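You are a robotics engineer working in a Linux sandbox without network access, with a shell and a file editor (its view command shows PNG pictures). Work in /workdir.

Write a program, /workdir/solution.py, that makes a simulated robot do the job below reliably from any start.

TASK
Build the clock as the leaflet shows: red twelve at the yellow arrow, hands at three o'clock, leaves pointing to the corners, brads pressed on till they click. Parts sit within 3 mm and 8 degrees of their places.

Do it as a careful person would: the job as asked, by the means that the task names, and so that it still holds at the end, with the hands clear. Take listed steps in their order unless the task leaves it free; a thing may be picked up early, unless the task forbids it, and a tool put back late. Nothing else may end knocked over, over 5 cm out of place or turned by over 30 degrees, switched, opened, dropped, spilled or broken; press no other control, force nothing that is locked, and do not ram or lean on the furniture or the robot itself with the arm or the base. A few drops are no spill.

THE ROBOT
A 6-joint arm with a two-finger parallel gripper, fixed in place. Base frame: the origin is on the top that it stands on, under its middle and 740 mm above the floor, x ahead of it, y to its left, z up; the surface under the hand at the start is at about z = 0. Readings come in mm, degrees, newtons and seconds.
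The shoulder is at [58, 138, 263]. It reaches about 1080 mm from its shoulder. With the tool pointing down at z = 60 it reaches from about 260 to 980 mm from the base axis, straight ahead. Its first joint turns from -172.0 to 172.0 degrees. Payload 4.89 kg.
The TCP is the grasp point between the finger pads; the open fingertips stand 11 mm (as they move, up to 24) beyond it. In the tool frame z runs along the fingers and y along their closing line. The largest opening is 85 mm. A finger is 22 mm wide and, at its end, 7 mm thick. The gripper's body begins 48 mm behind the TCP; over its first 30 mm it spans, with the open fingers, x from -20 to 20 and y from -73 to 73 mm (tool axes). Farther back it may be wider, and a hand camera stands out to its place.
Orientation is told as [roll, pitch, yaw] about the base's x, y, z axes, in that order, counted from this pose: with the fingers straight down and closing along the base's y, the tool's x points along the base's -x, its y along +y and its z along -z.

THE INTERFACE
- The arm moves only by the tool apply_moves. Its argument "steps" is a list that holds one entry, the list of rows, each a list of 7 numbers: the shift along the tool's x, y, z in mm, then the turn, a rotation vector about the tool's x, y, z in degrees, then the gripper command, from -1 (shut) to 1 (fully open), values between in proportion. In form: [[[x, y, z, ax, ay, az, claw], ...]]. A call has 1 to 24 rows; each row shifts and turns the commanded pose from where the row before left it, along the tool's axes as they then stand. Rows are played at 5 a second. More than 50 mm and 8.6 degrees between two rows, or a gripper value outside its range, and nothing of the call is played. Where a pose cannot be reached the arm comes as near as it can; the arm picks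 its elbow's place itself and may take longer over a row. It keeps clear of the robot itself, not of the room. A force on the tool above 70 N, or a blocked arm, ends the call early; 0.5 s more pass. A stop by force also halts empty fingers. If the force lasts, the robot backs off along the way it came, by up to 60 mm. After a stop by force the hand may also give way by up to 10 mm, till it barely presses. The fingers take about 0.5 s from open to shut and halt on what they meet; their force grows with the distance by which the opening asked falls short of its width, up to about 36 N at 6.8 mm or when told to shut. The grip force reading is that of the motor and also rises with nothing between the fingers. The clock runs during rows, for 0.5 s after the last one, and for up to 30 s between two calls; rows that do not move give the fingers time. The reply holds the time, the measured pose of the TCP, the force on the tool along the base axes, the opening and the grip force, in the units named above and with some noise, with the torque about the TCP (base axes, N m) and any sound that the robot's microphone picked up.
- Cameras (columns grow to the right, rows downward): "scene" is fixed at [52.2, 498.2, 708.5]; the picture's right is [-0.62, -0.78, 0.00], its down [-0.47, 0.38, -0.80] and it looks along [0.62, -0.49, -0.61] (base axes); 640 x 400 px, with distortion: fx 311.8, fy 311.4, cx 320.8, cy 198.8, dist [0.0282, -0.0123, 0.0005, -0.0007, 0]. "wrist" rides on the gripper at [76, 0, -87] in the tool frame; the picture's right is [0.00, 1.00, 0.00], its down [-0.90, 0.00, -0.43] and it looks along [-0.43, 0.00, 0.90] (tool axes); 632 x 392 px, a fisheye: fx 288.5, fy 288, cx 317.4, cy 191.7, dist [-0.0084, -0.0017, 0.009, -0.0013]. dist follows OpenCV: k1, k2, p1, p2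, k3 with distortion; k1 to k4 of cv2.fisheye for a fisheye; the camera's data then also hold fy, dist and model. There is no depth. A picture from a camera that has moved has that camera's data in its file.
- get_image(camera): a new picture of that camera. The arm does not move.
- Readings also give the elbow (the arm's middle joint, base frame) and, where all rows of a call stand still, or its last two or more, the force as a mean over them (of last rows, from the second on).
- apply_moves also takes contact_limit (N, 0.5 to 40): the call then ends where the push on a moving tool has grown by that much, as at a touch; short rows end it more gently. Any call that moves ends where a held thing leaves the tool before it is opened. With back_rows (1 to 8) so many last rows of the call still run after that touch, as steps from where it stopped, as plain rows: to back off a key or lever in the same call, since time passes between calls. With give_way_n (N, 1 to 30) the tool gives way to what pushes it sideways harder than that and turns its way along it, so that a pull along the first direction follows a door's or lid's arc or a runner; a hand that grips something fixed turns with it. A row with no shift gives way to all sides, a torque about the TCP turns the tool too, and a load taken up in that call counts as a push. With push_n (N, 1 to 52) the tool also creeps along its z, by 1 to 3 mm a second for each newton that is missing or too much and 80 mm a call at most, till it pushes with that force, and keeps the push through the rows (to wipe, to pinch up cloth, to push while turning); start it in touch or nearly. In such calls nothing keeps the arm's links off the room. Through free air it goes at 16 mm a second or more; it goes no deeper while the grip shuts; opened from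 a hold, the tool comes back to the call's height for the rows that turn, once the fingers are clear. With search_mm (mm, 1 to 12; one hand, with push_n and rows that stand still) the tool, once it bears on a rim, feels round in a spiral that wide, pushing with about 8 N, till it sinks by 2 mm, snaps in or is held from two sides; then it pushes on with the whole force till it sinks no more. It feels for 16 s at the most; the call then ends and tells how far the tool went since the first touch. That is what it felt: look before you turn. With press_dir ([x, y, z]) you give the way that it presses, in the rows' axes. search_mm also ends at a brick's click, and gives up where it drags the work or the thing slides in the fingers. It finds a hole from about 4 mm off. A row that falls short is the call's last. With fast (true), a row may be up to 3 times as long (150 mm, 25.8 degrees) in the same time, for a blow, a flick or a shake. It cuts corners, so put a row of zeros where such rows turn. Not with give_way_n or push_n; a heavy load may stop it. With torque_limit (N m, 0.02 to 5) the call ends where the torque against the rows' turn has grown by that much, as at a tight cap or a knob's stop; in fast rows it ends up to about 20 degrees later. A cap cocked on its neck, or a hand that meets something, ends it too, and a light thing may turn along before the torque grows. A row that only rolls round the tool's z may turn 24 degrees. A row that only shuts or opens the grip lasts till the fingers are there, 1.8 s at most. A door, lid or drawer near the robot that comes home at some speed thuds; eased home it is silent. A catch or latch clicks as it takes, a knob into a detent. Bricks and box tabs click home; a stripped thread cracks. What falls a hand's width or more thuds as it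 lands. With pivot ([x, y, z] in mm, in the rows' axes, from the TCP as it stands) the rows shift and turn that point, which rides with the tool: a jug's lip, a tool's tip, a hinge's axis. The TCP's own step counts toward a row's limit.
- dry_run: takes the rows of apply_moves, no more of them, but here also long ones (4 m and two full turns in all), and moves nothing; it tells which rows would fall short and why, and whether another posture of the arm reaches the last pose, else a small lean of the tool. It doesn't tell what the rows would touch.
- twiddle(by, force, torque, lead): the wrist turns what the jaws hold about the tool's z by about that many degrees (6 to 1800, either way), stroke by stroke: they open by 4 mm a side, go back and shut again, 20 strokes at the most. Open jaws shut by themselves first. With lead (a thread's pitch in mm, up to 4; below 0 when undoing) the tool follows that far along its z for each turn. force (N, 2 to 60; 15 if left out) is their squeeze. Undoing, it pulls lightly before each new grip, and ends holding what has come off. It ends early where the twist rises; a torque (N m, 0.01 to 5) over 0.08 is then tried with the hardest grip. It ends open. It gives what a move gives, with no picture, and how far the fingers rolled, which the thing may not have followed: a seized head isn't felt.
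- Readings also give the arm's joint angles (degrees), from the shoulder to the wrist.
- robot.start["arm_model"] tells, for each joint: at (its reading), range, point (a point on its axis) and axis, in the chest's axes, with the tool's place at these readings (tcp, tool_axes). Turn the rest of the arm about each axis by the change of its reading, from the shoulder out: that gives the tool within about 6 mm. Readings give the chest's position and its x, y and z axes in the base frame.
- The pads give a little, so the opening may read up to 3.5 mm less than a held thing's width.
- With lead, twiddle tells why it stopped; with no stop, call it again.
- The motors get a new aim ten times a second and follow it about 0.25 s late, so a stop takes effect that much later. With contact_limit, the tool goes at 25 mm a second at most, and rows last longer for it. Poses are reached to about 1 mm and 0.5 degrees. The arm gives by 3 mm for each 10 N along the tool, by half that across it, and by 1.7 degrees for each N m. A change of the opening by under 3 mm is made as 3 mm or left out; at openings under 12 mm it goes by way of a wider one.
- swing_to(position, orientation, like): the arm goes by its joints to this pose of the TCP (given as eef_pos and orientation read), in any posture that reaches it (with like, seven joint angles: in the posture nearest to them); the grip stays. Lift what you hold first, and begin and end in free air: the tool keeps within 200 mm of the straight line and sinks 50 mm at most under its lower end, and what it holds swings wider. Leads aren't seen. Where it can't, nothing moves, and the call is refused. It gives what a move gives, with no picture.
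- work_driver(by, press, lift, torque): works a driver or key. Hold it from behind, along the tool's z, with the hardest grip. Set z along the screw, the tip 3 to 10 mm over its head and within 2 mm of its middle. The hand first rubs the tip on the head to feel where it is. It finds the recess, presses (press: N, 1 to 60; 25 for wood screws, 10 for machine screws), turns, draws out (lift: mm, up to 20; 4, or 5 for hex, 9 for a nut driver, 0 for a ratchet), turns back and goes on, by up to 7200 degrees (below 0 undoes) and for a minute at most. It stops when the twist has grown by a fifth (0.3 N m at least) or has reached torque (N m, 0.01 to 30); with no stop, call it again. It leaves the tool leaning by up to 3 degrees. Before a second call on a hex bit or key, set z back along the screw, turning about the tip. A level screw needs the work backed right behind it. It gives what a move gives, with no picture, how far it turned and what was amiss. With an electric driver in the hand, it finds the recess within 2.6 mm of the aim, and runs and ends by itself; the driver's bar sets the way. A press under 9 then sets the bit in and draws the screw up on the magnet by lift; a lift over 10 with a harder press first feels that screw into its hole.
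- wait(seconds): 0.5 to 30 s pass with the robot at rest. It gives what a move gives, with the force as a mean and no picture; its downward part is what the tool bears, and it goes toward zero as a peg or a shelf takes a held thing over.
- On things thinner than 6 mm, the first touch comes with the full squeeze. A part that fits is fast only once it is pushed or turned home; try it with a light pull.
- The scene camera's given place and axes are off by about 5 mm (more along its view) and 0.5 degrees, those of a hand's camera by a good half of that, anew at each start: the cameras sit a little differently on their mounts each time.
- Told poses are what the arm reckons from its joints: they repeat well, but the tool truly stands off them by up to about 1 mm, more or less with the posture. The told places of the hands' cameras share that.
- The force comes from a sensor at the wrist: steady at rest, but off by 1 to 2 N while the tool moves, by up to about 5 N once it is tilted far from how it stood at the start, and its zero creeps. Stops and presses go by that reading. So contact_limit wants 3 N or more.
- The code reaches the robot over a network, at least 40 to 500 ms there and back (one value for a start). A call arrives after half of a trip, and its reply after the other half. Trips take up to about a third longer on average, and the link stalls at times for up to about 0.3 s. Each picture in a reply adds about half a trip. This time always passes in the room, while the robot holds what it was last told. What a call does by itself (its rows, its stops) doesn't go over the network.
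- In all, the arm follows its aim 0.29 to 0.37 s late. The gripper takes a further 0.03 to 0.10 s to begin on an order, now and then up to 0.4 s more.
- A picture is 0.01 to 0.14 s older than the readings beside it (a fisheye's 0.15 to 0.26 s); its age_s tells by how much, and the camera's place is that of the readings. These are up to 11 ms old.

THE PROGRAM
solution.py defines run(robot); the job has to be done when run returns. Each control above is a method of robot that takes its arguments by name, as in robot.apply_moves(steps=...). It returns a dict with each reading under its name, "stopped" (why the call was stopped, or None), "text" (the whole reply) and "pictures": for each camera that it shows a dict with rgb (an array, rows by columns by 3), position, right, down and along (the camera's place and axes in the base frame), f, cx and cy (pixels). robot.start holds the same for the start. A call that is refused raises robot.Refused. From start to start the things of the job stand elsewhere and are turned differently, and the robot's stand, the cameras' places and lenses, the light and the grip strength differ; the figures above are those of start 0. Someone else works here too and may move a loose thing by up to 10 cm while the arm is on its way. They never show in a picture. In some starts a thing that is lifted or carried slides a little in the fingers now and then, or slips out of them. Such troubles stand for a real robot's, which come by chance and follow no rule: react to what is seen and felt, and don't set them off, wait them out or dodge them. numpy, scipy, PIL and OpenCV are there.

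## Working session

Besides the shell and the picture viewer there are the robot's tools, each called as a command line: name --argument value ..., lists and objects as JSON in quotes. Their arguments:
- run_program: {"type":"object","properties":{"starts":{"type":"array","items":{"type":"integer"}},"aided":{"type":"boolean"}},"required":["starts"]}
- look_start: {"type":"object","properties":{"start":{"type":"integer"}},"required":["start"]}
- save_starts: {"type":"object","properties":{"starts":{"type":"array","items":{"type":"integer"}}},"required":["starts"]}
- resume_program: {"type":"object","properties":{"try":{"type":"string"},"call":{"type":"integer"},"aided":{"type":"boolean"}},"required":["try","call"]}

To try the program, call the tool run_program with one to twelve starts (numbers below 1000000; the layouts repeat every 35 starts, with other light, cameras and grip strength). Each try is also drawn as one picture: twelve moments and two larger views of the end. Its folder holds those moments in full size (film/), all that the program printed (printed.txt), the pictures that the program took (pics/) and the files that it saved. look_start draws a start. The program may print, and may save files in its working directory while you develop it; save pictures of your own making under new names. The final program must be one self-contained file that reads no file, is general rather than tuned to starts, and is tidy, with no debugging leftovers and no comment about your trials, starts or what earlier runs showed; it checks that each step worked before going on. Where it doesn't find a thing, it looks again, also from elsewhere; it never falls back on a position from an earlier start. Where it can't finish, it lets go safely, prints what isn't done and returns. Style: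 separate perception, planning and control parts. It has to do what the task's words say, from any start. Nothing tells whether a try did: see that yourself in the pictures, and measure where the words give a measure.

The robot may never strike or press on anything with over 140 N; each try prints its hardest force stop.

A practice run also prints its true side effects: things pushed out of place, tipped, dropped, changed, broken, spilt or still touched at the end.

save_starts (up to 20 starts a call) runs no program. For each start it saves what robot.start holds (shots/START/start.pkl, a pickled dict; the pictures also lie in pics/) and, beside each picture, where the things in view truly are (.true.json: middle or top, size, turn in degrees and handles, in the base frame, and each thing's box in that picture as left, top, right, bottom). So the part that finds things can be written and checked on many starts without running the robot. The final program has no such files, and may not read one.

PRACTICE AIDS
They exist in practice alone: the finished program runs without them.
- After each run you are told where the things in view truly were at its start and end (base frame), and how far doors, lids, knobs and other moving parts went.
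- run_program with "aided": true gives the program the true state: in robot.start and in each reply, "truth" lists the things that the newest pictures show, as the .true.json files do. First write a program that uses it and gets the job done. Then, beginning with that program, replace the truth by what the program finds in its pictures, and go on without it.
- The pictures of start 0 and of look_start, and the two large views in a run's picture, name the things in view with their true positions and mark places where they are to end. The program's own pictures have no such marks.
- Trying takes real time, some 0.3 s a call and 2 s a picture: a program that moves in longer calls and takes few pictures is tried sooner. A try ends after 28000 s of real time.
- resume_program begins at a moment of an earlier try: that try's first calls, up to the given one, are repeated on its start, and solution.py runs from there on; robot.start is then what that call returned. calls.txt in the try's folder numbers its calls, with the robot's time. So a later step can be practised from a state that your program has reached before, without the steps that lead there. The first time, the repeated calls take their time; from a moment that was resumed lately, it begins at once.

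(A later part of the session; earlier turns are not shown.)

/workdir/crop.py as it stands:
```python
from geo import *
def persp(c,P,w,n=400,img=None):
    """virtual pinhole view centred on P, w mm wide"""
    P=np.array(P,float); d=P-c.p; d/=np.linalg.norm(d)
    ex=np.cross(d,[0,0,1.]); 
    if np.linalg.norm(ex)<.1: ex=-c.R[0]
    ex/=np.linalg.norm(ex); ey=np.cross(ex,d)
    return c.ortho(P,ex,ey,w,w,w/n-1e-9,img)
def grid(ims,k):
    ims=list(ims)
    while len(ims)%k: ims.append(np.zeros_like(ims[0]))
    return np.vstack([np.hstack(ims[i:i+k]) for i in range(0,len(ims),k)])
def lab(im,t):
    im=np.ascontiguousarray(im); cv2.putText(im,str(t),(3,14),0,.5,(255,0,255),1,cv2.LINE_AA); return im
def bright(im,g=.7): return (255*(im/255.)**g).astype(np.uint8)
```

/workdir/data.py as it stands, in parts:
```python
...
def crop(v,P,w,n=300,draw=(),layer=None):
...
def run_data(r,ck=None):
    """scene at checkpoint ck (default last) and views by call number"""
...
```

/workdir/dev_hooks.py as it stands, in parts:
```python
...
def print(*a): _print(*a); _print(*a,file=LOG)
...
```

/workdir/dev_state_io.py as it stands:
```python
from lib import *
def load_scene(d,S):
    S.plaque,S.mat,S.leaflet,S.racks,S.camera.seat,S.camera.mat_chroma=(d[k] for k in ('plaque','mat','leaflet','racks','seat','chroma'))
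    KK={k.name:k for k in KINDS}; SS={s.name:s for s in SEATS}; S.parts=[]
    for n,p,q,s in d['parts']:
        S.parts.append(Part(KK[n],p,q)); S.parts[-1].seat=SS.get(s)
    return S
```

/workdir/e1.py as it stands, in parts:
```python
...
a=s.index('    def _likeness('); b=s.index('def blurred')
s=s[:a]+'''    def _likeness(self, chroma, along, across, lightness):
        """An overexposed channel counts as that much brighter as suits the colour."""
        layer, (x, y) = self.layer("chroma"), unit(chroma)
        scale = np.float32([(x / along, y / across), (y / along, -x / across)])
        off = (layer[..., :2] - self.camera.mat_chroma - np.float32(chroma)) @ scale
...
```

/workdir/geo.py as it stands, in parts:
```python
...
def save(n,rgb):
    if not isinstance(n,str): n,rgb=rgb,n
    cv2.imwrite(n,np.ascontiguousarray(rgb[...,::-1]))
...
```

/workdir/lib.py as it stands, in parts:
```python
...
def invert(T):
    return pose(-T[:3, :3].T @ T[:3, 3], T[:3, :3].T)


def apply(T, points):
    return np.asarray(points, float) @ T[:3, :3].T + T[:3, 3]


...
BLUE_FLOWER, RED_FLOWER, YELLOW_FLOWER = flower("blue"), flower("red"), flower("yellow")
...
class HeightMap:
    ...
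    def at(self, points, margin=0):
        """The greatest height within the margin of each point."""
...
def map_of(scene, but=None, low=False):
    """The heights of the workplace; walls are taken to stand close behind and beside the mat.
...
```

```bash
cd /workdir && cat src/n_builder.py
```

```text
# ======================================================================================
# The job: taking each part to its seat, and checking it there.
# ======================================================================================

class Hold:
    """A part in the jaws: the tool's pose in its frame, its width there, and the opening under
    which the jaws can no longer have it as they took it."""

    def __init__(self, part, grasp, width, least):
        self.part, self.grasp, self.width, self.least = part, grasp, width, least


class Builder:
    """Builds the clock seat by seat; what goes wrong in a step is looked at and tried again."""

    TRIES = 16
    ASIDES = (0, 0, 1.8, -1.8, 3.4, -3.4)
    PUSHES, PRESSES = (4, 7, 10, 10, 10), (15, 28, 40, 52)
    BACK = pose(-GraspPlanner.APPROACH * Z)

    def __init__(self, scout):
        self.scout, self.arm, self.scene = scout, scout.arm, scout.scene
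        self.grasps, self.hold = GraspPlanner(scout.planner), None

    def vacant(self):
        return [seat for seat in SEATS if all(part.seat is not seat for part in self.scene.parts)]

    def build(self):
        """Fills the seats in order, then puts right whatever the last look finds amiss."""
        for _ in range(5):
            for seat in self.vacant():
                self.fill(seat)
            amiss = self.audit()
            if not amiss:
                return
            for part in amiss:
                self.put_right(part)
        raise Trouble(f"the {amiss[0].kind.name} does not sit as it should")

    def withdraw(self):
        """Sets down what the jaws may still hold, and takes the hand up and clear."""
        arm = self.arm
        if self.hold is not None:
            with contextlib.suppress(Trouble):
                self.set_down(self.hold)
        arm.lift(max(0, 120 - arm.tool[2, 3]))
        arm.set_opening(WIDEST)

    def fill(self, seat):
        """Puts a part into the seat, trying again in other ways if that doesn't work."""
        for _ in range(self.TRIES):
            part = self.scout.find(seat)
            if part is None:
                raise Trouble(f"no loose {seat.kind.name} is to be found")
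            try:
                if self.put_in(part, seat):
                    part.seat = seat
                    return
            except Trouble as trouble:
                part.troubles += 1
                print(f"{seat.name}: {trouble}")
        raise Trouble(f"the {seat.name} could not be put in place")

    def put_in(self, part, seat):
        """Takes the part to its seat, or a step toward that; True once it sits there."""
        scene, clicks = self.scene, self.arm.clicks
        if not scene.sits(part, seat):
            transfer = self.plan(part, seat) if len(part.failed) < 3 else None
            if transfer is None:
                self.rearrange(part)
                return False
            self.assemble(self.take(part, transfer), seat, transfer)
        self.confirm(part, seat)
        for _ in range(2):
            if (scene.is_home(part, seat) and abs(scene.askew(part, seat)) > 4.5
                    and self.turn_round(part, seat)):
                self.confirm(part, seat)
        if part.kind is BRAD and scene.sits(part, seat) and self.arm.clicks == clicks:
            self.snap(part)
        return scene.sits(part, seat)

    def plan(self, part, seat):
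        """The move into the seat. A sprig that can't go in as it belongs goes in turned at first,
        and then less so with every move."""
        scene, space, swings = self.scene, map_of(self.scene, part), [0]
        if part.kind is SPRIG:
            askew = abs(scene.askew(part, seat)) if scene.is_home(part, seat) else FREE_SWING
            swings += [askew - 15] * int(askew > 30)
        return self.transfer(part, [Assembling(seat, scene.plaque, swing) for swing in swings], space)

    def transfer(self, part, goals, space):
        """The best transfer to one of the goals that the robot reaches at both ends, or None."""
        transfers = (transfer for goal in goals for transfer in self.grasps.transfers(part, goal, space))
        return first(transfer for transfer in transfers if all(
            self.scout.reaches(end @ transfer.grasp, space, transfer.width)
            for end in (part.pose, shifted(transfer.goal, transfer.short * Z))))

    # ---- taking, carrying and setting down --------------------------------------------

    def grip(self, part, transfer):
        """Measures a part once more from close by, and shuts the jaws on it."""
        arm, scene, width = self.arm, self.scene, transfer.width
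        space, planned = map_of(scene), part.pose @ transfer.grasp
        note("take", part.kind.name, part.pose[:3, 3], part.tilt, "w", width, transfer.gap, "tilt", angle(planned[:3, 2], -Z), angle((transfer.goal @ transfer.grasp)[:3, 2], -Z), "tip", apply(transfer.grasp, fingertip(width) * Z), "short", transfer.short)
        self.scout.set_opening(width + 2 * transfer.gap, space)
        if not self.scout.travel(planned @ self.BACK, space):
            part.failed.append(planned)
            raise Trouble("the hand found no way to the part")
        part.doubted = not (scene.measure(part, self.scout.picture()) or part.doubted)
        if part.doubted:
            self.scout.review(part)
            raise Trouble("the part does not seem to lie as it did")
        tool = part.pose @ transfer.grasp
        note("measured", tool[:3, 3] - planned[:3, 3], turn_between(planned, tool), truth(part.kind, part.pose))
        arrived = arm.reach(tool, 5, contact_limit=4) or distance(arm.tool, tool) < 1.5
        grasp = transfer.grasp @ pose(apply(invert(tool), arm.tool[:3, 3]) * (1, 0, 1))
        steady = arrived and (arm.squeeze(part.kind.squeezes(width)) or part.troubles > 3)
        narrowest = 0.62 * width - 1 if part.kind.is_soft else width - 3
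        gripped = steady and arm.holds(narrowest) and arm.opening < width + 2
        note("grip", arm.opening, arm.reply["finger_force"], apply(invert(tool), arm.tool[:3, 3]))
        if not gripped:
            part.failed.append(planned)
            self.let_go(width if arrived else arm.opening - 2 * GraspPlanner.RELEASE_GAP)
            self.scout.review(part)
            raise Trouble("the jaws did not close on the part as planned")
        self.hold = Hold(part, grasp, width, arm.opening - 4.5)
        return self.hold

    def take(self, part, transfer):
        """Grips a part and lifts it clear."""
        hold, corners = self.grip(part, transfer), apply(part.pose, part.kind.corners)
        self.arm.lift(10 + max(0, map_of(self.scene, part).at(corners, 3).max() - corners[:, 2].min()))
        part.close_views = []
        self.check(hold)
        return hold

    def check(self, hold):
        """If the part has left the jaws, looks for it."""
        if not self.arm.holds(hold.least):
            self.scene.parts.remove(hold.part)
            self.hold = None
            self.scout.search_near(self.arm.tool[:3, 3])
            raise Trouble("the part has slipped out of the fingers")

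    def carry(self, hold, goal, space):
        """Takes the held part to a pose; False if there is no way."""
        load = apply(invert(hold.grasp), hold.part.kind.corners)
        arrived = self.scout.travel(goal @ hold.grasp, space, 9, load)
        self.check(hold)
        return arrived

    def let_go(self, width):
        self.hold = None
        self.arm.set_opening(width + 2 * GraspPlanner.RELEASE_GAP)
        self.arm.move([self.arm.tool @ self.BACK], 12)

    def set_down(self, hold, transfer=None):
        """Sets the held part down on a free spot, and looks how it has come to lie."""
        arm, part, space = self.arm, hold.part, map_of(self.scene, hold.part)
        others = (other for goal in self.grasps.resting_places(part, self.scene.mat, space, 16)
                  for other in self.grasps.deliveries(hold.grasp, hold.width, goal, space))
        for transfer in itertools.chain(filter(None, [transfer]), others):
            if self.carry(hold, shifted(transfer.goal, (transfer.short + 16) * Z), space):
                arm.feel_to(shifted(arm.tool, -(16 if transfer.short else 19) * Z))
                break
        else:
            arm.feel_to(shifted(arm.tool, -arm.tool[2, 3] * Z), 4)
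        part.pose, part.failed = arm.tool @ invert(hold.grasp), []
        note("set down", part.pose[:3, 3], part.tilt)
        self.let_go(hold.width)
        self.scout.review(part)

    def rearrange(self, part):
        """Gets a part that can't go straight to its seat to lie better: sets it down elsewhere,
        more nearly upright, or clears its neighbours away, or else pushes one of them aside."""
        crowd = sorted((other for other in self.scene.parts if other.seat is None
                        and other.covers(part.middle, part.kind.radius + 25)),
                       key=lambda other: distance(other.pose, part.pose))
        for move in (self.lay_better, self.shove):
            for other in crowd:
                if move(other):
                    return
        part.failed = []
        self.scout.review(part)
        raise Trouble("there is no way to grip the part")

    def lay_better(self, part):
        """Moves a part to a free spot of the mat; False if there is no grasp for that."""
        space = map_of(self.scene, part)
        places = self.grasps.resting_places(part, self.scene.mat, space)
        transfer = len(part.failed) < 5 and self.transfer(part, places, space)
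        if transfer:
            self.set_down(self.take(part, transfer), transfer)
        return bool(transfer)

    def shove(self, part):
        """Tips a part over, or pushes it to a handier spot, with the shut fingertips; False if
        there is no room for that."""
        arm, space = self.arm, map_of(self.scene)
        pushes = itertools.chain(self.grasps.topplings(part, self.scene),
                                 self.grasps.shoves(part, self.scene))
        for start, end in itertools.islice(pushes, 4):
            self.scout.set_opening(0, space)
            if self.scout.travel(start @ self.BACK @ self.BACK, space):
                if arm.reach(start, 5, contact_limit=4):
                    arm.feel_to(end, 4)
                    note("shove", start[:3, 3], end[:3, 3], arm.tool[:3, 3])
                    way, pushed = unit((end - start)[:3, 3]), distance(start, arm.tool) - 11
                    part.pose = shifted(part.pose, np.clip(pushed, 0, GraspPlanner.SHOVE) * way)
                    part.failed = []
                    arm.move([shifted(arm.tool, -4 * way)])
                arm.move([arm.tool @ self.BACK @ self.BACK], 12)
                self.scout.review(part)
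                return True
        return False

    # ---- seating -----------------------------------------------------------------------

    def assemble(self, hold, seat, transfer):
        """Brings the held part into its seat and lets go, or else sets it down."""
        scene, part = self.scene, hold.part
        home = invert(scene.plaque) @ transfer.goal
        for attempt, aside in enumerate(self.ASIDES):
            home = self.line_up(hold, seat, home, attempt > 0)
            if home is None:
                break
            tool = scene.plaque @ home @ hold.grasp
            engaged = self.lower(hold, seat, shifted(tool, aside * unit(tool[:3, 0] * (1, 1, 0))))
            if engaged or not self.arm.holds(hold.least):
                part.pose = scene.plaque @ home
                return self.let_go(hold.width)
            self.arm.lift(8)
        self.set_down(hold)
        raise Trouble("the part did not go into its seat")

    def line_up(self, hold, seat, home, wary):
        """The pose on the plaque to which the held part can now be lowered, or None.

        A sprig goes in about as it has come to lie in the jaws, since the fingers have little room."""
        scene = self.scene
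        for _ in range(3):
            if not self.hover(hold, seat, home, wary):
                break
            if hold.part.kind is not SPRIG:
                return home
            askew = turn_between(scene.plaque @ seat.pose, self.arm.tool @ invert(hold.grasp))[2]
            goal = Assembling(seat, scene.plaque, 90, askew * (abs(askew) > 8))
            transfer = first(self.grasps.deliveries(hold.grasp, hold.width, goal, map_of(scene, hold.part)))
            if transfer is None:
                break
            home = invert(scene.plaque) @ transfer.goal
            note("line up", askew, turn_between(seat.pose, home)[2], transfer.short)
            if abs(turn_between(seat.pose, home)[2] - askew) < 10:
                return home
        return None

    def hover(self, hold, seat, home, wary):
        """Brings the held part over its seat, and measures both; False if that doesn't work.

        The first look is from above all posts, in case the plaque has been moved, and the plaque
        is measured only from where the camera looks down on it."""
        scene, kind = self.scene, hold.part.kind
        low, looking_down = seat.entry + 10, 115 - apply(home @ hold.grasp, CAMERA_PLACE)[2]
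        arriving = distance(self.arm.tool, scene.plaque @ home @ hold.grasp) > low + 10
        high = max(low, looking_down, (62 - seat.pose[2, 3]) * arriving)
        for height in [high, low] if high > low + 8 else [low]:
            for _ in range(3):
                if not self.carry(hold, shifted(scene.plaque @ home, height * Z), map_of(scene, hold.part)):
                    return False
                view = self.scout.picture()
                held = apply(view.tool @ invert(hold.grasp), kind.solid)
                if height < looking_down - 20 or scene.follow_plaque([view], [held]):
                    break
                self.scout.find_plaque_again()
            else:
                return False
        note("before", truth(kind, view.tool @ invert(hold.grasp), view.tool))
        grasp = scene.in_hand(kind, view, hold.grasp, hold.width, wary)
        hold.grasp = hold.grasp if grasp is None else grasp
        note("after ", truth(kind, view.tool @ invert(hold.grasp), view.tool))
        return grasp is not None

    def lower(self, hold, seat, tool):
        """Lowers the tool nearly to this pose, as the fingers allow; True if the part engages.

        A part that touches on the way is pushed harder as long as it gets on; a soft one only once
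        it has entered. One that lands beside its hole or post tells how far down it reaches."""
        arm, kind = self.arm, hold.part.kind
        low = max(1.6, self.grasps.shortfalls(tool[None], hold.width, map_of(self.scene, hold.part))[0])
        arm.reach(shifted(tool, (seat.entry + 4) * Z), 5, contact_limit=4)
        note("above", (arm.tool - tool)[:2, 3])
        height, engaged = np.inf, np.clip(low + 2, seat.entry - 7, seat.entry - 2.5)
        for force in self.PUSHES:
            touched = arm.feel_to(shifted(arm.tool, (tool[2, 3] + low - arm.tool[2, 3]) * Z), force=force)
            before, height = height, arm.tool[2, 3] - tool[2, 3]
            note("height", height, low, arm.force)
            at_rim = touched and -2.3 < height - seat.entry < (3.1 if kind.has_stem else 7)
            stuck = at_rim and (kind.is_soft or height > before - 0.4)
            if stuck or height < min(engaged, max(low + 2, seat.entry / 2)):
                break
        if at_rim and kind is not RING:
            hold.grasp = shifted(hold.grasp, (height - seat.entry + 0.4) * Z)
        return height < engaged

    def confirm(self, part, seat):
        """Measures a part that should be in its seat; if it isn't there, looks for it."""
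        scene, scout = self.scene, self.scout
        views = [scout.picture()]
        scene.follow_plaque(views, [part.solid])
        seen = scene.on_seat(part, seat, views)
        if seen.quality < SURE or not scene.sits(seen, seat):
            views = scout.look_round(part.middle, 135 + part.kind.radius / 2)
            scene.follow_plaque(views, [part.solid])
            seen = scene.on_seat(part, seat, views)
        note("seated", truth(part.kind, seen.pose), truth(part.kind, scene.plaque @ seat.pose))
        if seen.quality < LIKELY:
            scout.review(part)
            raise Trouble("the part is not in its seat")
        part.pose, part.close_views, part.failed = seen.pose, views, []

    def snap(self, brad):
        """Presses a brad with the shut fingertips, harder and harder, until it clicks."""
        arm, space, clicks = self.arm, map_of(self.scene), self.arm.clicks
        top = np.array([*brad.pose[:2, 3], brad.solid[..., 2].max()])
        self.scout.set_opening(0, space)
        for tool in self.grasps.pressings(top, yaw_of(arm.tool), space):
            if self.scout.travel(shifted(tool, 10 * Z), space, 5):
                arm.feel_to(shifted(tool, -3 * Z))
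                for force in self.PRESSES:
                    if arm.clicks == clicks:
                        arm.press(force)
                        note("press", force, arm.tool[2, 3] - tool[2, 3])
                arm.lift(30)
                break
        if arm.clicks == clicks:
            raise Trouble("the brad did not click")

    # ---- the last look -----------------------------------------------------------------

    def audit(self):
        """Looks at the parts that later work may have disturbed; gives those that sit badly."""
        scene, amiss = self.scene, []
        for seats in AUDITS:
            middle = np.mean([(scene.plaque @ seat.pose)[:3, 3] for seat in seats], axis=0)
            views = self.scout.look_round(middle, 165)
            scene.follow_plaque(views)
            for part in [part for part in scene.parts if part.seat in seats]:
                seen = scene.on_seat(part, part.seat, views)
                note("audit", part.seat.name, truth(part.kind, seen.pose))
                if seen.quality > LIKELY and scene.sits(seen, part.seat):
                    part.pose = seen.pose
                else:
                    amiss.append(part)
        return amiss

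    def put_right(self, part):
        """Turns a clock hand to its hour, or marks a flower or sprig to be seated anew."""
        if part.kind in CLOCK_HANDS:
            part.pose = self.scene.on_seat(part, part.seat, self.scout.look_round(part.middle, 150)).pose
            self.turn_round(part, part.seat)
        elif part.kind.has_stem:
            part.seat = None
            self.scout.review(part)

    def turn_round(self, part, seat):
        """Turns a part in its seat the way that it has to point; False if that can't be done."""
        if part.kind is SPRIG:
            return self.turn_sprig(part, seat)
        return part.kind is not RING and self.turn_hand(part, seat)

    def turn_sprig(self, sprig, seat):
        """Takes a sprig by its hub and turns it in its eyelet."""
        scene, space = self.scene, map_of(self.scene, sprig)
        transfer = self.transfer(sprig, [Turning(seat, scene.plaque)], space)
        if transfer is None:
            return False
        hold = self.grip(sprig, transfer)
        askew, raised = scene.askew(sprig, seat), shifted(self.arm.tool, max(1, transfer.short) * Z)
        arc = turns_about(sprig.pose[:3, 3], np.linspace(0, -askew, 2 + int(abs(askew) / 6)))
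        self.arm.move(arc @ raised, 4, contact_limit=6)
        note("turned sprig", askew, transfer.short, self.arm.reply["force"])
        sprig.pose = self.arm.tool @ invert(hold.grasp)
        self.let_go(hold.width)
        return True

    def turn_hand(self, hand, seat):
        """Takes the blade of a clock hand between the fingertips and swings it to its hour."""
        arm, space = self.arm, map_of(self.scene, hand)
        home, askew = self.scene.plaque @ seat.pose, self.scene.askew(hand, seat)
        along = max(26, hand.kind.corners[:, 1].max() - 15)
        for side in (0, 180):
            grasp = pose((0, along, fingertip(8) - 1), turn(Z, 90 + side) @ TOOL_DOWN)
            arc = home @ spins(np.linspace(askew, 0, 2 + int(abs(askew) / 6))) @ grasp
            self.scout.set_opening(24, space)
            if self.grasps.workable(arc, space, 24).all() and self.scout.travel(arc[0] @ self.BACK, space):
                if arm.reach(arc[0], 5, contact_limit=4):
                    arm.set_opening(15)
                    arm.move(arc, 4, contact_limit=6)
                    arm.reach(arc[-1])
                    arm.set_opening(4)
                    note("turned", askew, arm.opening, apply(invert(arc[-1]), arm.tool[:3, 3]))
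                hand.pose = home
                self.let_go(14)
                return True
        return False
```

```bash
cd /workdir && cat src/i_grasps.py src/h_space.py
```

```text
# ======================================================================================
# Planning: how to take a part so that it can be put where it belongs.
# ======================================================================================

def surface_points(triangles, spacing=1.5):
    count = int(np.linalg.norm(triangles - np.roll(triangles, 1, axis=1), axis=2).max() / spacing) + 2
    a, b = np.triu_indices(count + 1)
    shares = np.stack([a, b - a, count - b], axis=1) / count
    points = (shares @ triangles).reshape(-1, 3)
    return points[np.unique((points / spacing).round(), axis=0, return_index=True)[1]]


def stem_hidden(kind, tools):
    """For tool poses in a part's frame, whether the part hides its own stem from the camera."""
    triangles = kind.shape.triangles
    return kind.has_stem & hidden_behind(triangles[triangles[..., 2].min(axis=1) > -1], -8 * Z,
                                         placed_by(tools, CAMERA_PLACE[None])[:, 0])


def twelve_hidden(kind, tools):
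    """For tool poses in a part's frame, whether it is the ring with its twelve far from the camera."""
    return (kind is RING) & (np.sum((TWELVE - tools[:, :3, 3]) * tools[:, :3, 0], axis=1) < 25)


def bearing_cost(lines, across, depth, aside):
    """What it costs that pads which reach this deep cover only so much of the lines.

    They have to reach past a line, in the direction across it, or a round part is squeezed out."""
    cost, past = abs(aside) / 4 + 0.15 * max(0, 4 - depth), 2.6 * np.abs(across)
    for line in lines:
        length = 0.5 * len(line)
        covered = 0.5 * np.sum((line[:, 2] + past[2] < depth - 0.3)
                               & (np.abs(line[:, 0] - aside) + past[0] < 11))
        if covered < min(3.9, 0.6 * length) or depth > len(lines[0]) / 4 + 5:
            return np.inf
        cost += 0.5 * max(0, min(0.85 * length, 9) - covered)
    return cost


@functools.lru_cache(None)
def grasps_of(kind):
    """Every way to hold a part: tool poses in the part's frame, their widths and their costs."""
    surface = surface_points(kind.solid)
    poses, widths, costs = [], [], []
    for handle in kind.handles:
        centre, sides = pose(np.concatenate(handle.lines).mean(axis=0)), handle.sides
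        tip = fingertip(handle.width * (0.75 if kind.is_soft else 1))
        for pitch, flip in itertools.product(np.arange(-180, 180, 6.0), (0, 180)[:1 + bool(handle.offset)]):
            level = centre @ pose(rotation=turn(Y, pitch) @ turn(Z, flip) @ TOOL_DOWN)
            lines = [apply(invert(level), line) for line in handle.lines]
            tools = sides @ level @ pose((5 - tip) * Z)
            blind = 1.8 * (stem_hidden(kind, tools) | twelve_hidden(kind, tools))
            in_the_way = []
            for side in sides[:1] if kind.is_round else sides:
                points = apply(invert(side @ level), surface)
                out = np.abs(points[:, 1]) - handle.width / 2
                in_the_way.append(points[(out > (2 if kind.is_soft and handle.offset else 0.7)) & (out < 14)])
            for depth, aside in itertools.product(np.arange(-1.5, 12.1, 1.0), (0, -2, 2, -4, 4, -7.5, 7.5)):
                cost = handle.awkward + bearing_cost(lines, level[0, :3], depth, aside)
                if np.isfinite(cost):
                    free = np.resize([not np.any((np.abs(points[:, 0] - aside) < 11.8)
                                                 & (points[:, 2] < depth + 1.2))
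                                      for points in in_the_way], len(sides))
                    poses.append(sides[free] @ level @ pose((aside, 0, depth - tip)))
                    widths += [handle.width] * free.sum()
                    costs.append(cost + blind[free])
    return np.concatenate(poses).astype(np.float32), np.array(widths), np.concatenate(costs)


class Transfer:
    """A planned move of a part: the grasp in its frame, the jaws' width and the gap a side as they
    come, the part's pose at the goal, and how far above that the fingertips let it come."""

    def __init__(self, grasp, width, gap, goal, short):
        self.grasp, self.width, self.gap, self.goal, self.short = grasp, width, gap, goal, short


class Assembling:
    """The goal of putting a part into its seat, at best turned by askew from how it belongs, and
    at most by the swing from that."""

    def __init__(self, seat, plaque, swing=0, askew=0):
        self.placed, self.kind = plaque @ seat.pose, seat.kind
        self.most_short = seat.entry - min(0.4 * seat.entry, 7)
        turns = askew + 15 * np.arange(-(swing // 15), swing // 15 + 1)
        turns = np.arange(-165, 181, 15) if seat.any_turn else turns[np.abs(turns) <= FREE_SWING]
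        self.turns = turns_about(self.placed[:3, 3], turns)
        self.costs = np.abs(turns - askew) / 30 * (not seat.any_turn)

    def aim(self, grasps):
        """For each grasp, the part's pose at the goal and what the tool's tilt there costs."""
        goals = np.tile(self.placed, (len(grasps), 1, 1))
        if self.kind is BOBBIN:
            goals[grasps[:, 2, 2] > 0] = self.placed @ pose(2 * BOBBIN.middle, turn(X, 180))
        return goals, tilt_costs(goals @ grasps)

    def turn_costs(self, goals):
        return self.costs


class Turning(Assembling):
    """The goal of turning a part round in its seat, held at the seat's axis."""

    def aim(self, grasps):
        goals, costs = super().aim(grasps)
        off_axis = np.abs(np.sum(grasps[:, :3, 1] * grasps[:, :3, 3], axis=1))
        return goals, np.where(off_axis < 1, costs, np.inf)


class Resting:
    """The goal of setting a part down on a free spot, as nearly upright as it can lie.

    sides are the level directions from which a leaning hand can take it up again."""

    def __init__(self, kind, spot, sides, most_short):
        self.kind, self.spot, self.sides, self.most_short = kind, spot, sides, most_short
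        self.turns = turns_about(spot, range(0, 360, 15))

    def aim(self, grasps):
        pitches = np.arange(-60, 61, 6.0)
        tools = np.array([turn(Y, pitch) @ TOOL_DOWN for pitch in pitches])
        rotations = tools @ grasps[:, None, :3, :3].transpose(0, 1, 3, 2)
        ups = rotations[..., 2, :]
        tilts = angle(np.abs(ups) if self.kind is BOBBIN else ups, Z)
        amiss = np.minimum(np.abs(tilts - self.kind.lying_tilt), 98) / 4.5
        falls_back = np.clip(tilts - 98, 0, 12)
        on_its_tip = 8 * np.maximum(0, -ups[..., 1]) * (not self.kind.is_round)
        costs = (pitches / 40) ** 2 + amiss + falls_back + on_its_tip
        goals = np.tile(np.eye(4), (len(grasps), 1, 1))
        goals[:, :3, :3] = rotations[np.arange(len(grasps)), costs.argmin(axis=1)]
        goals[:, :3, 3] = self.spot - goals[:, :3, :3] @ self.kind.middle
        goals[:, 2, 3] = self.spot[2] - np.min(goals[:, 2, :3] @ self.kind.corners.T, axis=1)
        return goals, costs.min(axis=1)

    def turn_costs(self, goals):
        """What it costs that a lying part's top points to a side from which it can't be taken."""
        tops = (self.turns @ goals[:, None])[..., :3, 2] * (1, 1, 0)
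        facing = np.max(unit(tops) @ self.sides.T, axis=-1, initial=0)
        return 4 * (facing < 0.98) * (np.linalg.norm(tops, axis=-1) > 0.5)


def tilt_costs(tools):
    tilts, rolls = angle(tools[:, :3, 2], -Z), np.abs(90 - angle(tools[:, :3, 1], Z))
    return np.where((tilts < 64) & (rolls < 30), (tilts / 32) ** 2 + (rolls / 12) ** 2, np.inf)


class GraspPlanner:
    """Searches the grasps of a part for the best one that works at both ends of its move."""

    APPROACH = 32.0
    RELEASE_GAP = 3.5
    SHOVE = 36.0
    # How the fingers may lean in a shove, along its way and across it, and how far aside they go.
    LEANS = ((0, 0, 0), (0.4, 0, 0), (0, 0.4, 0), (0, -0.4, 0), (-0.4, 0, 0), (0, 0.4, -5),
             (0, -0.4, 5), (0, 1, 0), (0, -1, 0), (0, 1.6, 0), (0, -1.6, 0))
    # Gap a side, room round and room under the fingertips, and the cost of making do with that.
    ROOMS = ((5.5, 3, 1.8, 0), (5.5, 2, 0.9, 0.5), (4, 1, 0.9, 1.3), (2.5, 1, 0.4, 2.5))

    def __init__(self, planner):
        self.planner = planner

    def workable(self, tools, space, opening):
        """Which poses the arm can come to along the fingers, and leave straight upward."""
        good = np.ones(len(tools), bool)
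        for back, up in ((0, 0), (self.APPROACH, 0), (0, 30)):
            if good.any():
                there = tools[good] @ pose(-back * Z)
                there[:, 2, 3] += up
                good[good] = self.planner.arm_clear(there, space, opening)
        return good

    def rate_takes(self, tools, width, space):
        """The gap with which the fingertips fit round a part in each pose, and its cost."""
        gaps, costs = np.zeros(len(tools)), np.full(len(tools), np.inf)
        todo = np.flatnonzero(space.clearance(tools, pad_points(width, 2.5)[::7], 0) > 0)
        for gap, margin, above, cost in self.ROOMS:
            fits = space.clearance(tools[todo], pad_points(width, gap), margin) > above
            gaps[todo[fits]], costs[todo[fits]] = gap, cost
            todo = todo[~fits]
        return gaps, costs

    def shortfalls(self, tools, width, space):
        """How far above each pose the tool has to stay for its fingertips to open freely."""
        points = pad_points(width, self.RELEASE_GAP)
        tips = points[points[:, 2] > points[:, 2].max() - 8]
        return np.maximum(0, 0.8 - space.clearance(tools, tips, 2))

    def transfers(self, part, goal, space):
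        """Yields the transfers that work, about the best first, shunning grasps like failed ones."""
        grasps, widths, costs = grasps_of(part.kind)
        costs = costs + tilt_costs(part.pose @ grasps)
        for tool in part.failed:
            costs = costs + 3 * (np.einsum("nij,ij->n", (part.pose @ grasps)[:, :3, :3], tool[:3, :3]) > 2.8)
        index = np.flatnonzero(np.isfinite(costs))
        goals, goal_costs = goal.aim(grasps[index])
        keep = np.isfinite(goal_costs)
        index, goals, costs = index[keep], goals[keep], (costs[index] + goal_costs)[keep]
        grasps, widths, gaps = grasps[index].astype(float), widths[index], np.zeros(len(index))
        for width in set(widths):
            gaps[widths == width], extra = self.rate_takes(part.pose @ grasps[widths == width],
                                                           width, space)
            costs[widths == width] += extra
        order = np.argsort(costs)[:np.isfinite(costs).sum()]
        for chunk in batches(order, 400):
            takes = part.pose @ grasps[chunk]
            shorts, totals = self.rate_leaves(goal, goals[chunk], grasps[chunk], widths[chunk], space)
            totals += (costs[chunk] + self.twist_costs(takes))[:, None]
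            ranked = np.argsort(totals.min(axis=1))[:np.isfinite(totals.min(axis=1)).sum()]
            for batch in batches(ranked, 60):
                opening = np.max((widths + 2 * gaps)[chunk[batch]], initial=0)
                for k in batch[self.workable(takes[batch], space, opening)]:
                    n = chunk[k]
                    yield from self.best_leave(goal.turns @ goals[n], grasps[n], widths[n], gaps[n],
                                               shorts[k], totals[k], space)

    def deliveries(self, grasp, width, goal, space):
        """Yields the transfer, if there is one, that brings a part in the jaws to the goal."""
        goals = goal.aim(grasp[None])[0]
        shorts, costs = self.rate_leaves(goal, goals, grasp[None], np.array([width]), space)
        yield from self.best_leave(goal.turns @ goals[0], grasp, width, 0, shorts[0], costs[0], space)

    def rate_leaves(self, goal, goals, grasps, widths, space):
        """For each grasp and each turn of the goal, the shortfall there and the cost."""
        leaves = goal.turns @ (goals @ grasps)[:, None]
        shorts = np.zeros(leaves.shape[:2])
        for width in set(widths):
            shorts[widths == width] = self.shortfalls(leaves[widths == width].reshape(-1, 4, 4), width,
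                                                      space).reshape(-1, leaves.shape[1])
        costs = self.twist_costs(leaves) + goal.turn_costs(goals) + 0.25 * shorts
        return shorts, np.where(shorts < goal.most_short, costs, np.inf)

    def best_leave(self, goals, grasp, width, gap, shorts, costs, space):
        """A list with the transfer to the cheapest of these goals that works, or an empty one."""
        options = np.argsort(costs)[:np.isfinite(costs).sum()]
        tools = goals[options] @ grasp
        tools[:, 2, 3] += shorts[options]
        return [Transfer(grasp, width, gap, goals[k], shorts[k])
                for k in options[self.workable(tools, space, width + 2 * self.RELEASE_GAP)][:1]]

    def twist_costs(self, tools):
        """The cost of turning the last joint from the middle of its range, steep near its ends."""
        twists = np.abs(self.planner.kinematics.twists(tools))
        return (twists / 200) ** 2 + np.maximum(0, twists - 148) / 4

    def spot_costs(self, spots, part, space):
        """How cramped and how unhandy for the arm these spots on the mat's level are for a part."""
        room = sum(0.5 * (space.at(spots, round(part.kind.radius) + extra) < spots[:, 2] + 1)
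                   for extra in range(6, 70, 12))
        reach = np.linalg.norm((spots - self.planner.kinematics.points[0])[:, :2], axis=1)
        return ((reach - 540) / 190) ** 2 - room, room > 0

    def open_sides(self, spot, space):
        """The level directions from which a leaning hand comes at a spot with room to spare."""
        sides = spins(range(0, 360, 15))[:, :3, 0]
        tools = np.array([tool_pose(spot + 30 * (Z + side), heading(side), -Z - side) for side in sides])
        good = self.workable(tools, space, 55) & (self.twist_costs(tools) < 1)
        return sides[good & np.roll(good, 1) & np.roll(good, -1)]

    def resting_places(self, part, mat, space, most_short=7):
        """Yields a few goals on other free spots of the mat: roomy, handy for the arm, and near."""
        grid = np.array(list(itertools.product(range(-400, 401, 16), range(-150, 151, 15), [0])))
        spots = apply(mat, grid[(np.abs(grid[:, :2]) + part.kind.radius + 10 < MAT_HALF).all(axis=1)])
        costs, free = self.spot_costs(spots, part, space)
        away = np.linalg.norm(spots - part.middle, axis=1)
        costs = np.where(free, costs + away / 300 + (away < 50), np.inf)
        for _ in range(3):
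            spot = spots[costs.argmin()]
            if np.isfinite(costs.min()):
                yield Resting(part.kind, spot, self.open_sides(spot, space), most_short)
            costs[np.linalg.norm(spots - spot, axis=1) < 70] = np.inf

    def pressings(self, point, yaw, space):
        """Tool poses with the shut fingertips on a point: the upright ones first, then leaning ones."""
        outward = unit((point - self.planner.kinematics.points[0]) * (1, 1, 0))
        tools = np.array([tool_pose(point, yaw + swing, -Z - lean * outward)
                          for lean in (0, 0.1, 0.2, 0.3, -0.15, -0.3, 0.4)
                          for swing in (0, 45, -45, 90, -90)]) @ pose(-fingertip(0) * Z)
        return tools[self.workable(tools, space, 0)]

    def topplings(self, part, scene):
        """Yields the tool's first and last pose for tipping a clock hand from its side onto its foot."""
        if part.kind in CLOCK_HANDS and 60 < part.tilt < 120:
            space, way = map_of(scene, part), -unit(part.pose[:3, 2] * (1, 1, 0))
            tip = part.middle - 16 * way + (fingertip(0) + 3.5) * Z
            for side in (90, -90):
                start = tool_pose(tip, heading(way) + side)
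                path = np.array([start, shifted(start, 17 * way + 2 * Z)])
                if (self.workable(path, space, 0) & (space.clearance(path, pad_points(0), 2) > 1)).all():
                    yield path[0], path[-1]

    def shoves(self, part, scene):
        """Yields the tool's first and last pose for pushing a part aside with the shut fingertips."""
        space, low, low_without = map_of(scene, part), map_of(scene, None, True), map_of(scene, part, True)
        corners = apply(part.pose, part.kind.corners)
        foot = np.array([*part.middle[:2], corners[:, 2].min()])
        ways = spins(range(0, 360, 15))[:, :3, 0]
        costs = self.spot_costs(foot + self.SHOVE * ways + MAT_TOP * Z, part, space)[0]
        costs += [np.mean(space.at(corners + self.SHOVE * way, 12) > 60) for way in ways]
        core = corners - 2.5 * unit((corners - foot) * (1, 1, 0))    # it may scrape along a wall
        for way in ways[np.argsort(costs)]:
            steps = np.linspace(0.2, 1, 9)[:, None] * self.SHOVE * way
            if (low_without.at(core + steps[:, None]) > np.maximum(core[:, 2], foot[2] + 3) + 2).any():
                continue
            aside, rear = np.cross(Z, way), np.min((corners - foot) @ way)
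            for (ahead, across, shift), side, back in itertools.product(
                    self.LEANS, (90, -90, 0, 180), (11, 18, 26)):
                start = tool_pose(foot + (rear - back) * way + shift * aside, heading(way) + side,
                                  ahead * way + across * aside - Z) @ pose(-fingertip(0) * Z)
                path = np.array([shifted(start, step) for step in np.linspace(0, steps[-1] + back * way, 12)])
                lack = 1.5 - min(low.clearance(path[:1], pad_points(0), 2)[0],
                                 low_without.clearance(path, pad_points(0), 2).min())
                path[:, 2, 3] += lack
                if (lack < max(7, np.ptp(corners[:, 2]) - 12) and self.workable(path[[0, -1]], space, 0).all()):
                    yield path[0], path[-1]
                    break
# ======================================================================================
# Planning: free space, routes and viewpoints.
# ======================================================================================

class HeightMap:
    """The workplace as a map of heights, to test tool poses against."""

    ORIGIN, SIZE = np.array([-300.0, -900.0]), (1750, 1550)
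    COARSE, STEP = 5, 0.1
    TALL = 2000.0

    def __init__(self):
        self.heights = np.zeros(self.SIZE, np.int16)
        self._widened = {}

    def add(self, triangles):
        """Raises the map to the highest corner of each triangle."""
        corners = (triangles[..., :2] - self.ORIGIN).round().astype(np.int32)
        low = np.clip(corners.min(axis=(0, 1)), 0, None)
        high = np.maximum(corners.max(axis=(0, 1)) + 1, low)
        region = self.heights[low[1]:high[1], low[0]:high[0]]
        if region.size:
            layer, tops = np.zeros_like(region), triangles[..., 2].max(axis=1)
            for k in np.argsort(tops):
                cv2.fillConvexPoly(layer, corners[k] - low, round(tops[k] / self.STEP))
            np.maximum(region, layer, out=region)
        self._widened.clear()

    def at(self, points, margin=0):
        """The greatest height within the margin of each point."""
        cell = 1 if margin < 8 else self.COARSE
        if margin not in self._widened:
            heights = self.heights
            if cell > 1:
                heights = cv2.dilate(heights, np.ones((cell, cell), np.uint8))
                heights = np.ascontiguousarray(heights[cell // 2::cell, cell // 2::cell])
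            size = 2 * round(margin / cell) + 1
            self._widened[margin] = cv2.dilate(
                heights, cv2.getStructuringElement(cv2.MORPH_ELLIPSE, (size, size)))
        heights = self._widened[margin]
        index = ((points[..., :2] - self.ORIGIN + 0.5) / cell).astype(int)
        return self.STEP * heights[np.clip(index[..., 1], 0, heights.shape[0] - 1),
                                   np.clip(index[..., 0], 0, heights.shape[1] - 1)]

    def clearance(self, tools, points, margin):
        """For each tool pose, how high the lowest of these points on the tool stays."""
        clouds = (placed_by(batch, points) for batch in batches(tools, 100))
        return np.concatenate([(cloud[..., 2] - self.at(cloud, margin)).min(axis=1)
                               for cloud in clouds])


def pad_points(opening, gap=0.0):
    """Points on the fingertips, all the way from this opening to one that is a gap wider a side."""
    half, tip = opening / 2, fingertip(opening)
    pads = both_sides((-11, half, tip - 38), (11, half + 7 + gap, tip))
    points = np.concatenate([box_points(*pad, 3.2) for pad in pads])
    return points[(np.abs(points[:, 0]) > 10.9) | (points[:, 2] > tip - 0.1)]


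def hand_points(opening):
    return np.concatenate([box_points(*part, 13) for part in finger_links(opening) + HAND_BODY])


def placed_by(tools, points):
    return points @ tools[:, :3, :3].transpose(0, 2, 1) + tools[:, None, :3, 3]


def nearest_to_segment(points, start, end):
    """For each row, the least distance of its points from its segment."""
    along, points = (end - start)[:, None], points - start[:, None]
    share = np.clip(np.sum(points * along, axis=2) / np.sum(along * along, axis=2), 0, 1)
    return np.linalg.norm(points - share[..., None] * along, axis=2).min(axis=1)


def hand_clear(tools, space, opening):
    return space.clearance(tools, hand_points(opening), 7) > 4


def map_of(scene, but=None, low=False):
    """The heights of the workplace; walls are taken to stand close behind and beside the mat.

    For what stays low, there is room under the stand's edge and the leaning leaflet's sides."""
    space = HeightMap()
    space.add(stand_triangles(45 * low))
    if scene.mat is not None:
        x, y = MAT_HALF
        space.add(apply(scene.mat, sheet(rectangle(MAT_HALF))))
        for near, far in (((-2000, y + 230), (2000, 2000)), ((-2000, -y), (-x - 200, 2000))):
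            space.add(apply(scene.mat, box((*near, 0), (*far, HeightMap.TALL))))
        (width, length), lean = LEAFLET_HALF, np.radians(LEAFLET_LEAN)
        for up in np.arange(0, 2 * length, 8.0):
            top, back = 6 + (up + 8) * np.cos(lean), 2 * length * np.sin(lean) + 30
            half = width - 40 if low and top > 80 else width + 2
            front = up * np.sin(lean) - 2
            space.add(apply(scene.leaflet, box((-half, front, 0),
                                               (half, front + 6 if low and top <= 80 else back, top))))
    if scene.plaque is not None:
        space.add(apply(scene.plaque, np.concatenate(PLAQUE_SOLID)))
    for T, half in zip(scene.racks, RACK_HALVES):
        space.add(apply(T, rack_solid(half)))
    for part in scene.parts:
        if part is not but:
            space.add(part.solid)
    return space


class Planner:
    """Chooses tool poses that the arm reaches without touching anything, and ways to them."""

    LINK_RADIUS = 62
    UNSEEN = 48.0    # how high a part may reach that lies where none is known

    def __init__(self, kinematics):
        self.kinematics = kinematics
        self.barred = []    # poses that the robot has found out of reach

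    def is_barred(self, tools):
        near = np.zeros(len(tools), bool)
        for tool in self.barred:
            near |= ((np.linalg.norm((tools - tool)[:, :3, 3], axis=1) < 12)
                     & (np.sum(tools[:, :3, :3] * tool[:3, :3], axis=(1, 2)) > 2.995))
        return near

    def postures(self, tools, space, opening):
        """For each pose the joints, whether the arm takes it without coming near itself, and
        whether its links and the hand's body stay clear of the workplace."""
        joints, reached = self.kinematics.inverse(tools)
        _, points, axes = self.kinematics.forward(joints)
        hand = placed_by(tools, hand_points(opening))
        wrist = np.stack([tools[:, :3, 3] - length * tools[:, :3, 2]
                          for length in (170, 205, 245, 280)] + [points[:, 4]], axis=1)
        elbow = points[:, 2] + 131 * axes[:, 1]
        for start, end, room in ((points[:, 0], points[:, 1], 143), (points[:, 1], elbow, 135)):
            reached &= nearest_to_segment(hand, start, end) > 90
            reached &= nearest_to_segment(wrist, start, end) > room
        forearm = np.linspace(points[:, 3], points[:, 2], 6, axis=1)
        links = np.concatenate([forearm, wrist[:, [0, 2, 4]]], axis=1)
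        room = (links[..., 2] - space.at(links, self.LINK_RADIUS)).min(axis=1)
        return joints, reached, (room > self.LINK_RADIUS) & hand_clear(tools, space, opening)

    def arm_clear(self, tools, space, opening):
        """Which poses are in reach with the hand's body and the arm's links clear."""
        good = hand_clear(tools, space, opening) & ~self.is_barred(tools)
        if good.any():
            _, reached, clear = self.postures(tools[good], space, opening)
            good[good] = reached & clear
        return good

    def sweep(self, start, goal):
        """Poses from start to goal, turning the way round that the last joint allows."""
        joints = self.kinematics.inverse(np.array([start, goal]))[0]
        swing = joints[1] - joints[0]
        spin = swing[0] - swing[-1]
        spin += wrap(yaw_of(goal) - yaw_of(start) - spin)
        lean = angle(start[:3, 2], goal[:3, 2])
        count = int(max(distance(start, goal) / 36, np.hypot(spin, lean) / 6.5)) + 1
        return np.array([tool_pose(start[:3, 3] + share * (goal[:3, 3] - start[:3, 3]),
                                   yaw_of(start) + share * spin,
                                   start[:3, 2] + share * (goal[:3, 2] - start[:3, 2]))
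                         for share in np.linspace(0, 1, count + 1)[1:]])

    def routes(self, start, goal, space, opening, gap, load):
        """Yields free ways between two poses: straight, over the top, or by way of the middle.

        The arm may rise out of a tight spot, and work its way out of a strained posture."""
        def lifted(T, height):
            return shifted(T, max(0, height - T[2, 3]) * Z)

        def middle(T):
            base = self.kinematics.points[0] * (1, 1, 0)
            position = base + 400 * unit((T[:3, 3] - base) * (1, 1, 0)) + T[2, 3] * Z
            return tool_pose(position, yaw_of(T))

        ways = [[]]
        for heights in ((75, 95, 115, 140), (175, 215, 335)):
            ends = [(lifted(start, height), lifted(goal, height)) for height in heights]
            ways += [[up, down] for up, down in ends]
            for up, down in ends[1:]:
                ways += [[up, middle(up), down], [up, middle(down), down],
                         [up, middle(up), middle(down), down], [middle(up), middle(down)],
                         [middle(up), down], [up, middle(down)]]
        tips = np.vstack([pad_points(opening), load])
        least = min(gap, space.clearance(np.array([start, goal]), tips, 5).min() - 1)
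        for stations in ways:
            stations = [start] + stations + [goal]
            way = np.concatenate([self.sweep(a, b) for a, b in zip(stations, stations[1:])])
            fine = np.array([blend(a, b, share) for a, b in zip([start, *way], way)
                             for share in (0.25, 0.5, 0.75, 1)])
            aside = np.minimum(*(np.linalg.norm((fine - end)[:, :2, 3], axis=1) for end in (start, goal)))
            low = placed_by(fine, tips)[..., 2].min(axis=1) < self.UNSEEN
            if ((space.clearance(fine, tips, 5) < np.where(aside > 15, gap, least))
                    | (low & (aside > 15))).any():
                continue
            poses = np.array([start, *way])
            joints, reached, clear = self.postures(poses, space, opening)
            reached |= ~np.logical_or.accumulate(reached)
            clear |= [np.linalg.norm((T - start)[:2, 3]) + np.linalg.norm(turn_between(T, start)) < 8
                      for T in poses]
            if (reached & clear).all() and np.abs(np.diff(joints, axis=0)).max() < 40:
                yield way

    def viewpoint(self, target, reach, space, opening, gap, now, wish=None, unlike=()):
        """A tool pose from which the hand camera sees the target from about that far.

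        wish is the line of sight that is preferred; those in unlike are to be avoided."""
        candidates, costs, sights = [], [], []
        for yaw in np.arange(-180, 180, 15.0):
            forward, left = turn(Z, yaw) @ X, turn(Z, yaw) @ Y
            for pitch, roll in ((0, 0), (12, 0), (25, 0), (40, 0), (-14, 0), (-28, 0), (-42, 0),
                                (0, 20), (0, -20), (-20, 20), (-20, -20), (20, 20), (20, -20)):
                direction = -Z + np.tan(np.radians(pitch)) * forward + np.tan(np.radians(roll)) * left
                T = tool_pose((0, 0, 0), yaw, direction)
                for slant, longer in ((28, 1), (10, 1), (22, 1.25), (0, 1.25), (10, 1.6)):
                    sight = T[:3, :3] @ turn(Y, -slant) @ Z
                    position = target - longer * reach * sight - T[:3, :3] @ CAMERA_PLACE
                    candidates.append(shifted(T, position))
                    sights.append(sight)
                    costs.append(np.hypot(pitch, roll) / 30 + 4 * (longer - 1) + (28 - slant) / 60)
        candidates, costs, sights = np.array(candidates), np.array(costs), np.array(sights)
        costs += np.abs(wrap(yaw_of(candidates) - yaw_of(now))) / 250
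        costs += np.clip(angle(sights, -Z) - 45, 0, None) / 8
        if wish is not None:
            costs += angle(sights, wish) / 12
        for other in unlike:
            costs += np.clip(42 - angle(sights, other), 0, None) / 8
        for back in (25, 45, 70):
            blocker = target - back * sights
            costs += 3 * (space.at(blocker) > blocker[:, 2] + 2)
        order = np.argsort(costs)
        for batch in np.array_split(order, 12):
            batch = batch[space.clearance(candidates[batch], pad_points(opening), 5) > gap]
            yield from candidates[batch[self.arm_clear(candidates[batch], space, opening)]]
```

```bash
cd /workdir && grep -n "#601" -A40 runs/055_start116/log.txt | cut -c1-200 | head -70; cat > t_a.py <<'E'
import lib; lib.note=lambda *a:None
from data import *
S,V=run_data('055_start116',601)
p=[p for p in S.parts if p.kind is YELLOW_FLOWER and p.seat is None][0]
print(p.pose,p.tilt,p.middle); print('mat',S.mat,'leaflet',S.leaflet)
print('in mat',apply(invert(S.mat),p.middle),'in leaflet',apply(invert(S.leaflet),p.middle))
sp=map_of(S)
xs,ys=np.meshgrid(np.arange(300,800),np.arange(-500,0)); H=sp.at(np.dstack([xs,ys]))
im=cv2.applyColorMap(np.clip(H*2.5,0,255).astype(np.uint8),cv2.COLORMAP_JET)[::-1,:,::-1].copy()
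ns=[n for n in V.numbers if n>601][:6]
ims=[im]+[lab(crop(V[n],p.middle,250,500),str(n)) for n in ns[:3]]
save('v/a.png',grid(ims,2))
E
OMP_NUM_THREADS=1 python3 t_a.py
```

```text
279:== #601 yellow flower t=842 cpu=147/302MB
280-    609 shove [ 492.45 -250.     23.55] [ 515.95 -290.7    23.55] [ 516.1 -289.4   22.9]
281-    625 shove [ 516.3  -275.02   26.25] [ 539.8  -315.72   26.25] [ 539.7 -315.2   26.3]
282-yellow flower: there is no way to grip the part
283-yellow flower: there is no way to grip the part
284-yellow flower: there is no way to grip the part
285-yellow flower: there is no way to grip the part
286-yellow flower: there is no way to grip the part
287-yellow flower: there is no way to grip the part
288-yellow flower: there is no way to grip the part
289-yellow flower: there is no way to grip the part
290-yellow flower: there is no way to grip the part
291-yellow flower: there is no way to grip the part
292-yellow flower: there is no way to grip the part
293-yellow flower: there is no way to grip the part
294-yellow flower: there is no way to grip the part
295-yellow flower: there is no way to grip the part
296-FAILED the yellow flower could not be put in place
297-== #720 end t=1119 cpu=283/359MB
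[[   0.94    0.12    0.33  522.08]
 [   0.17    0.67   -0.72 -259.43]
 [  -0.31    0.73    0.61    8.01]
 [   0.      0.      0.      1.  ]] 52.38506140188484 [ 524.71 -265.19   12.9 ]
mat [[ -0.71   0.71   0.   498.91]
 [ -0.71  -0.71   0.    68.89]
 [  0.     0.     1.     8.  ]
 [  0.     0.     0.     1.  ]] leaflet [[ -0.71   0.7    0.   620.55]
 [ -0.7   -0.71   0.   -53.64]
 [  0.     0.     1.     0.  ]
 [  0.     0.     0.     1.  ]]
in mat [217.86 254.58   4.9 ] in leaflet [217.06  82.59  12.9 ]
```

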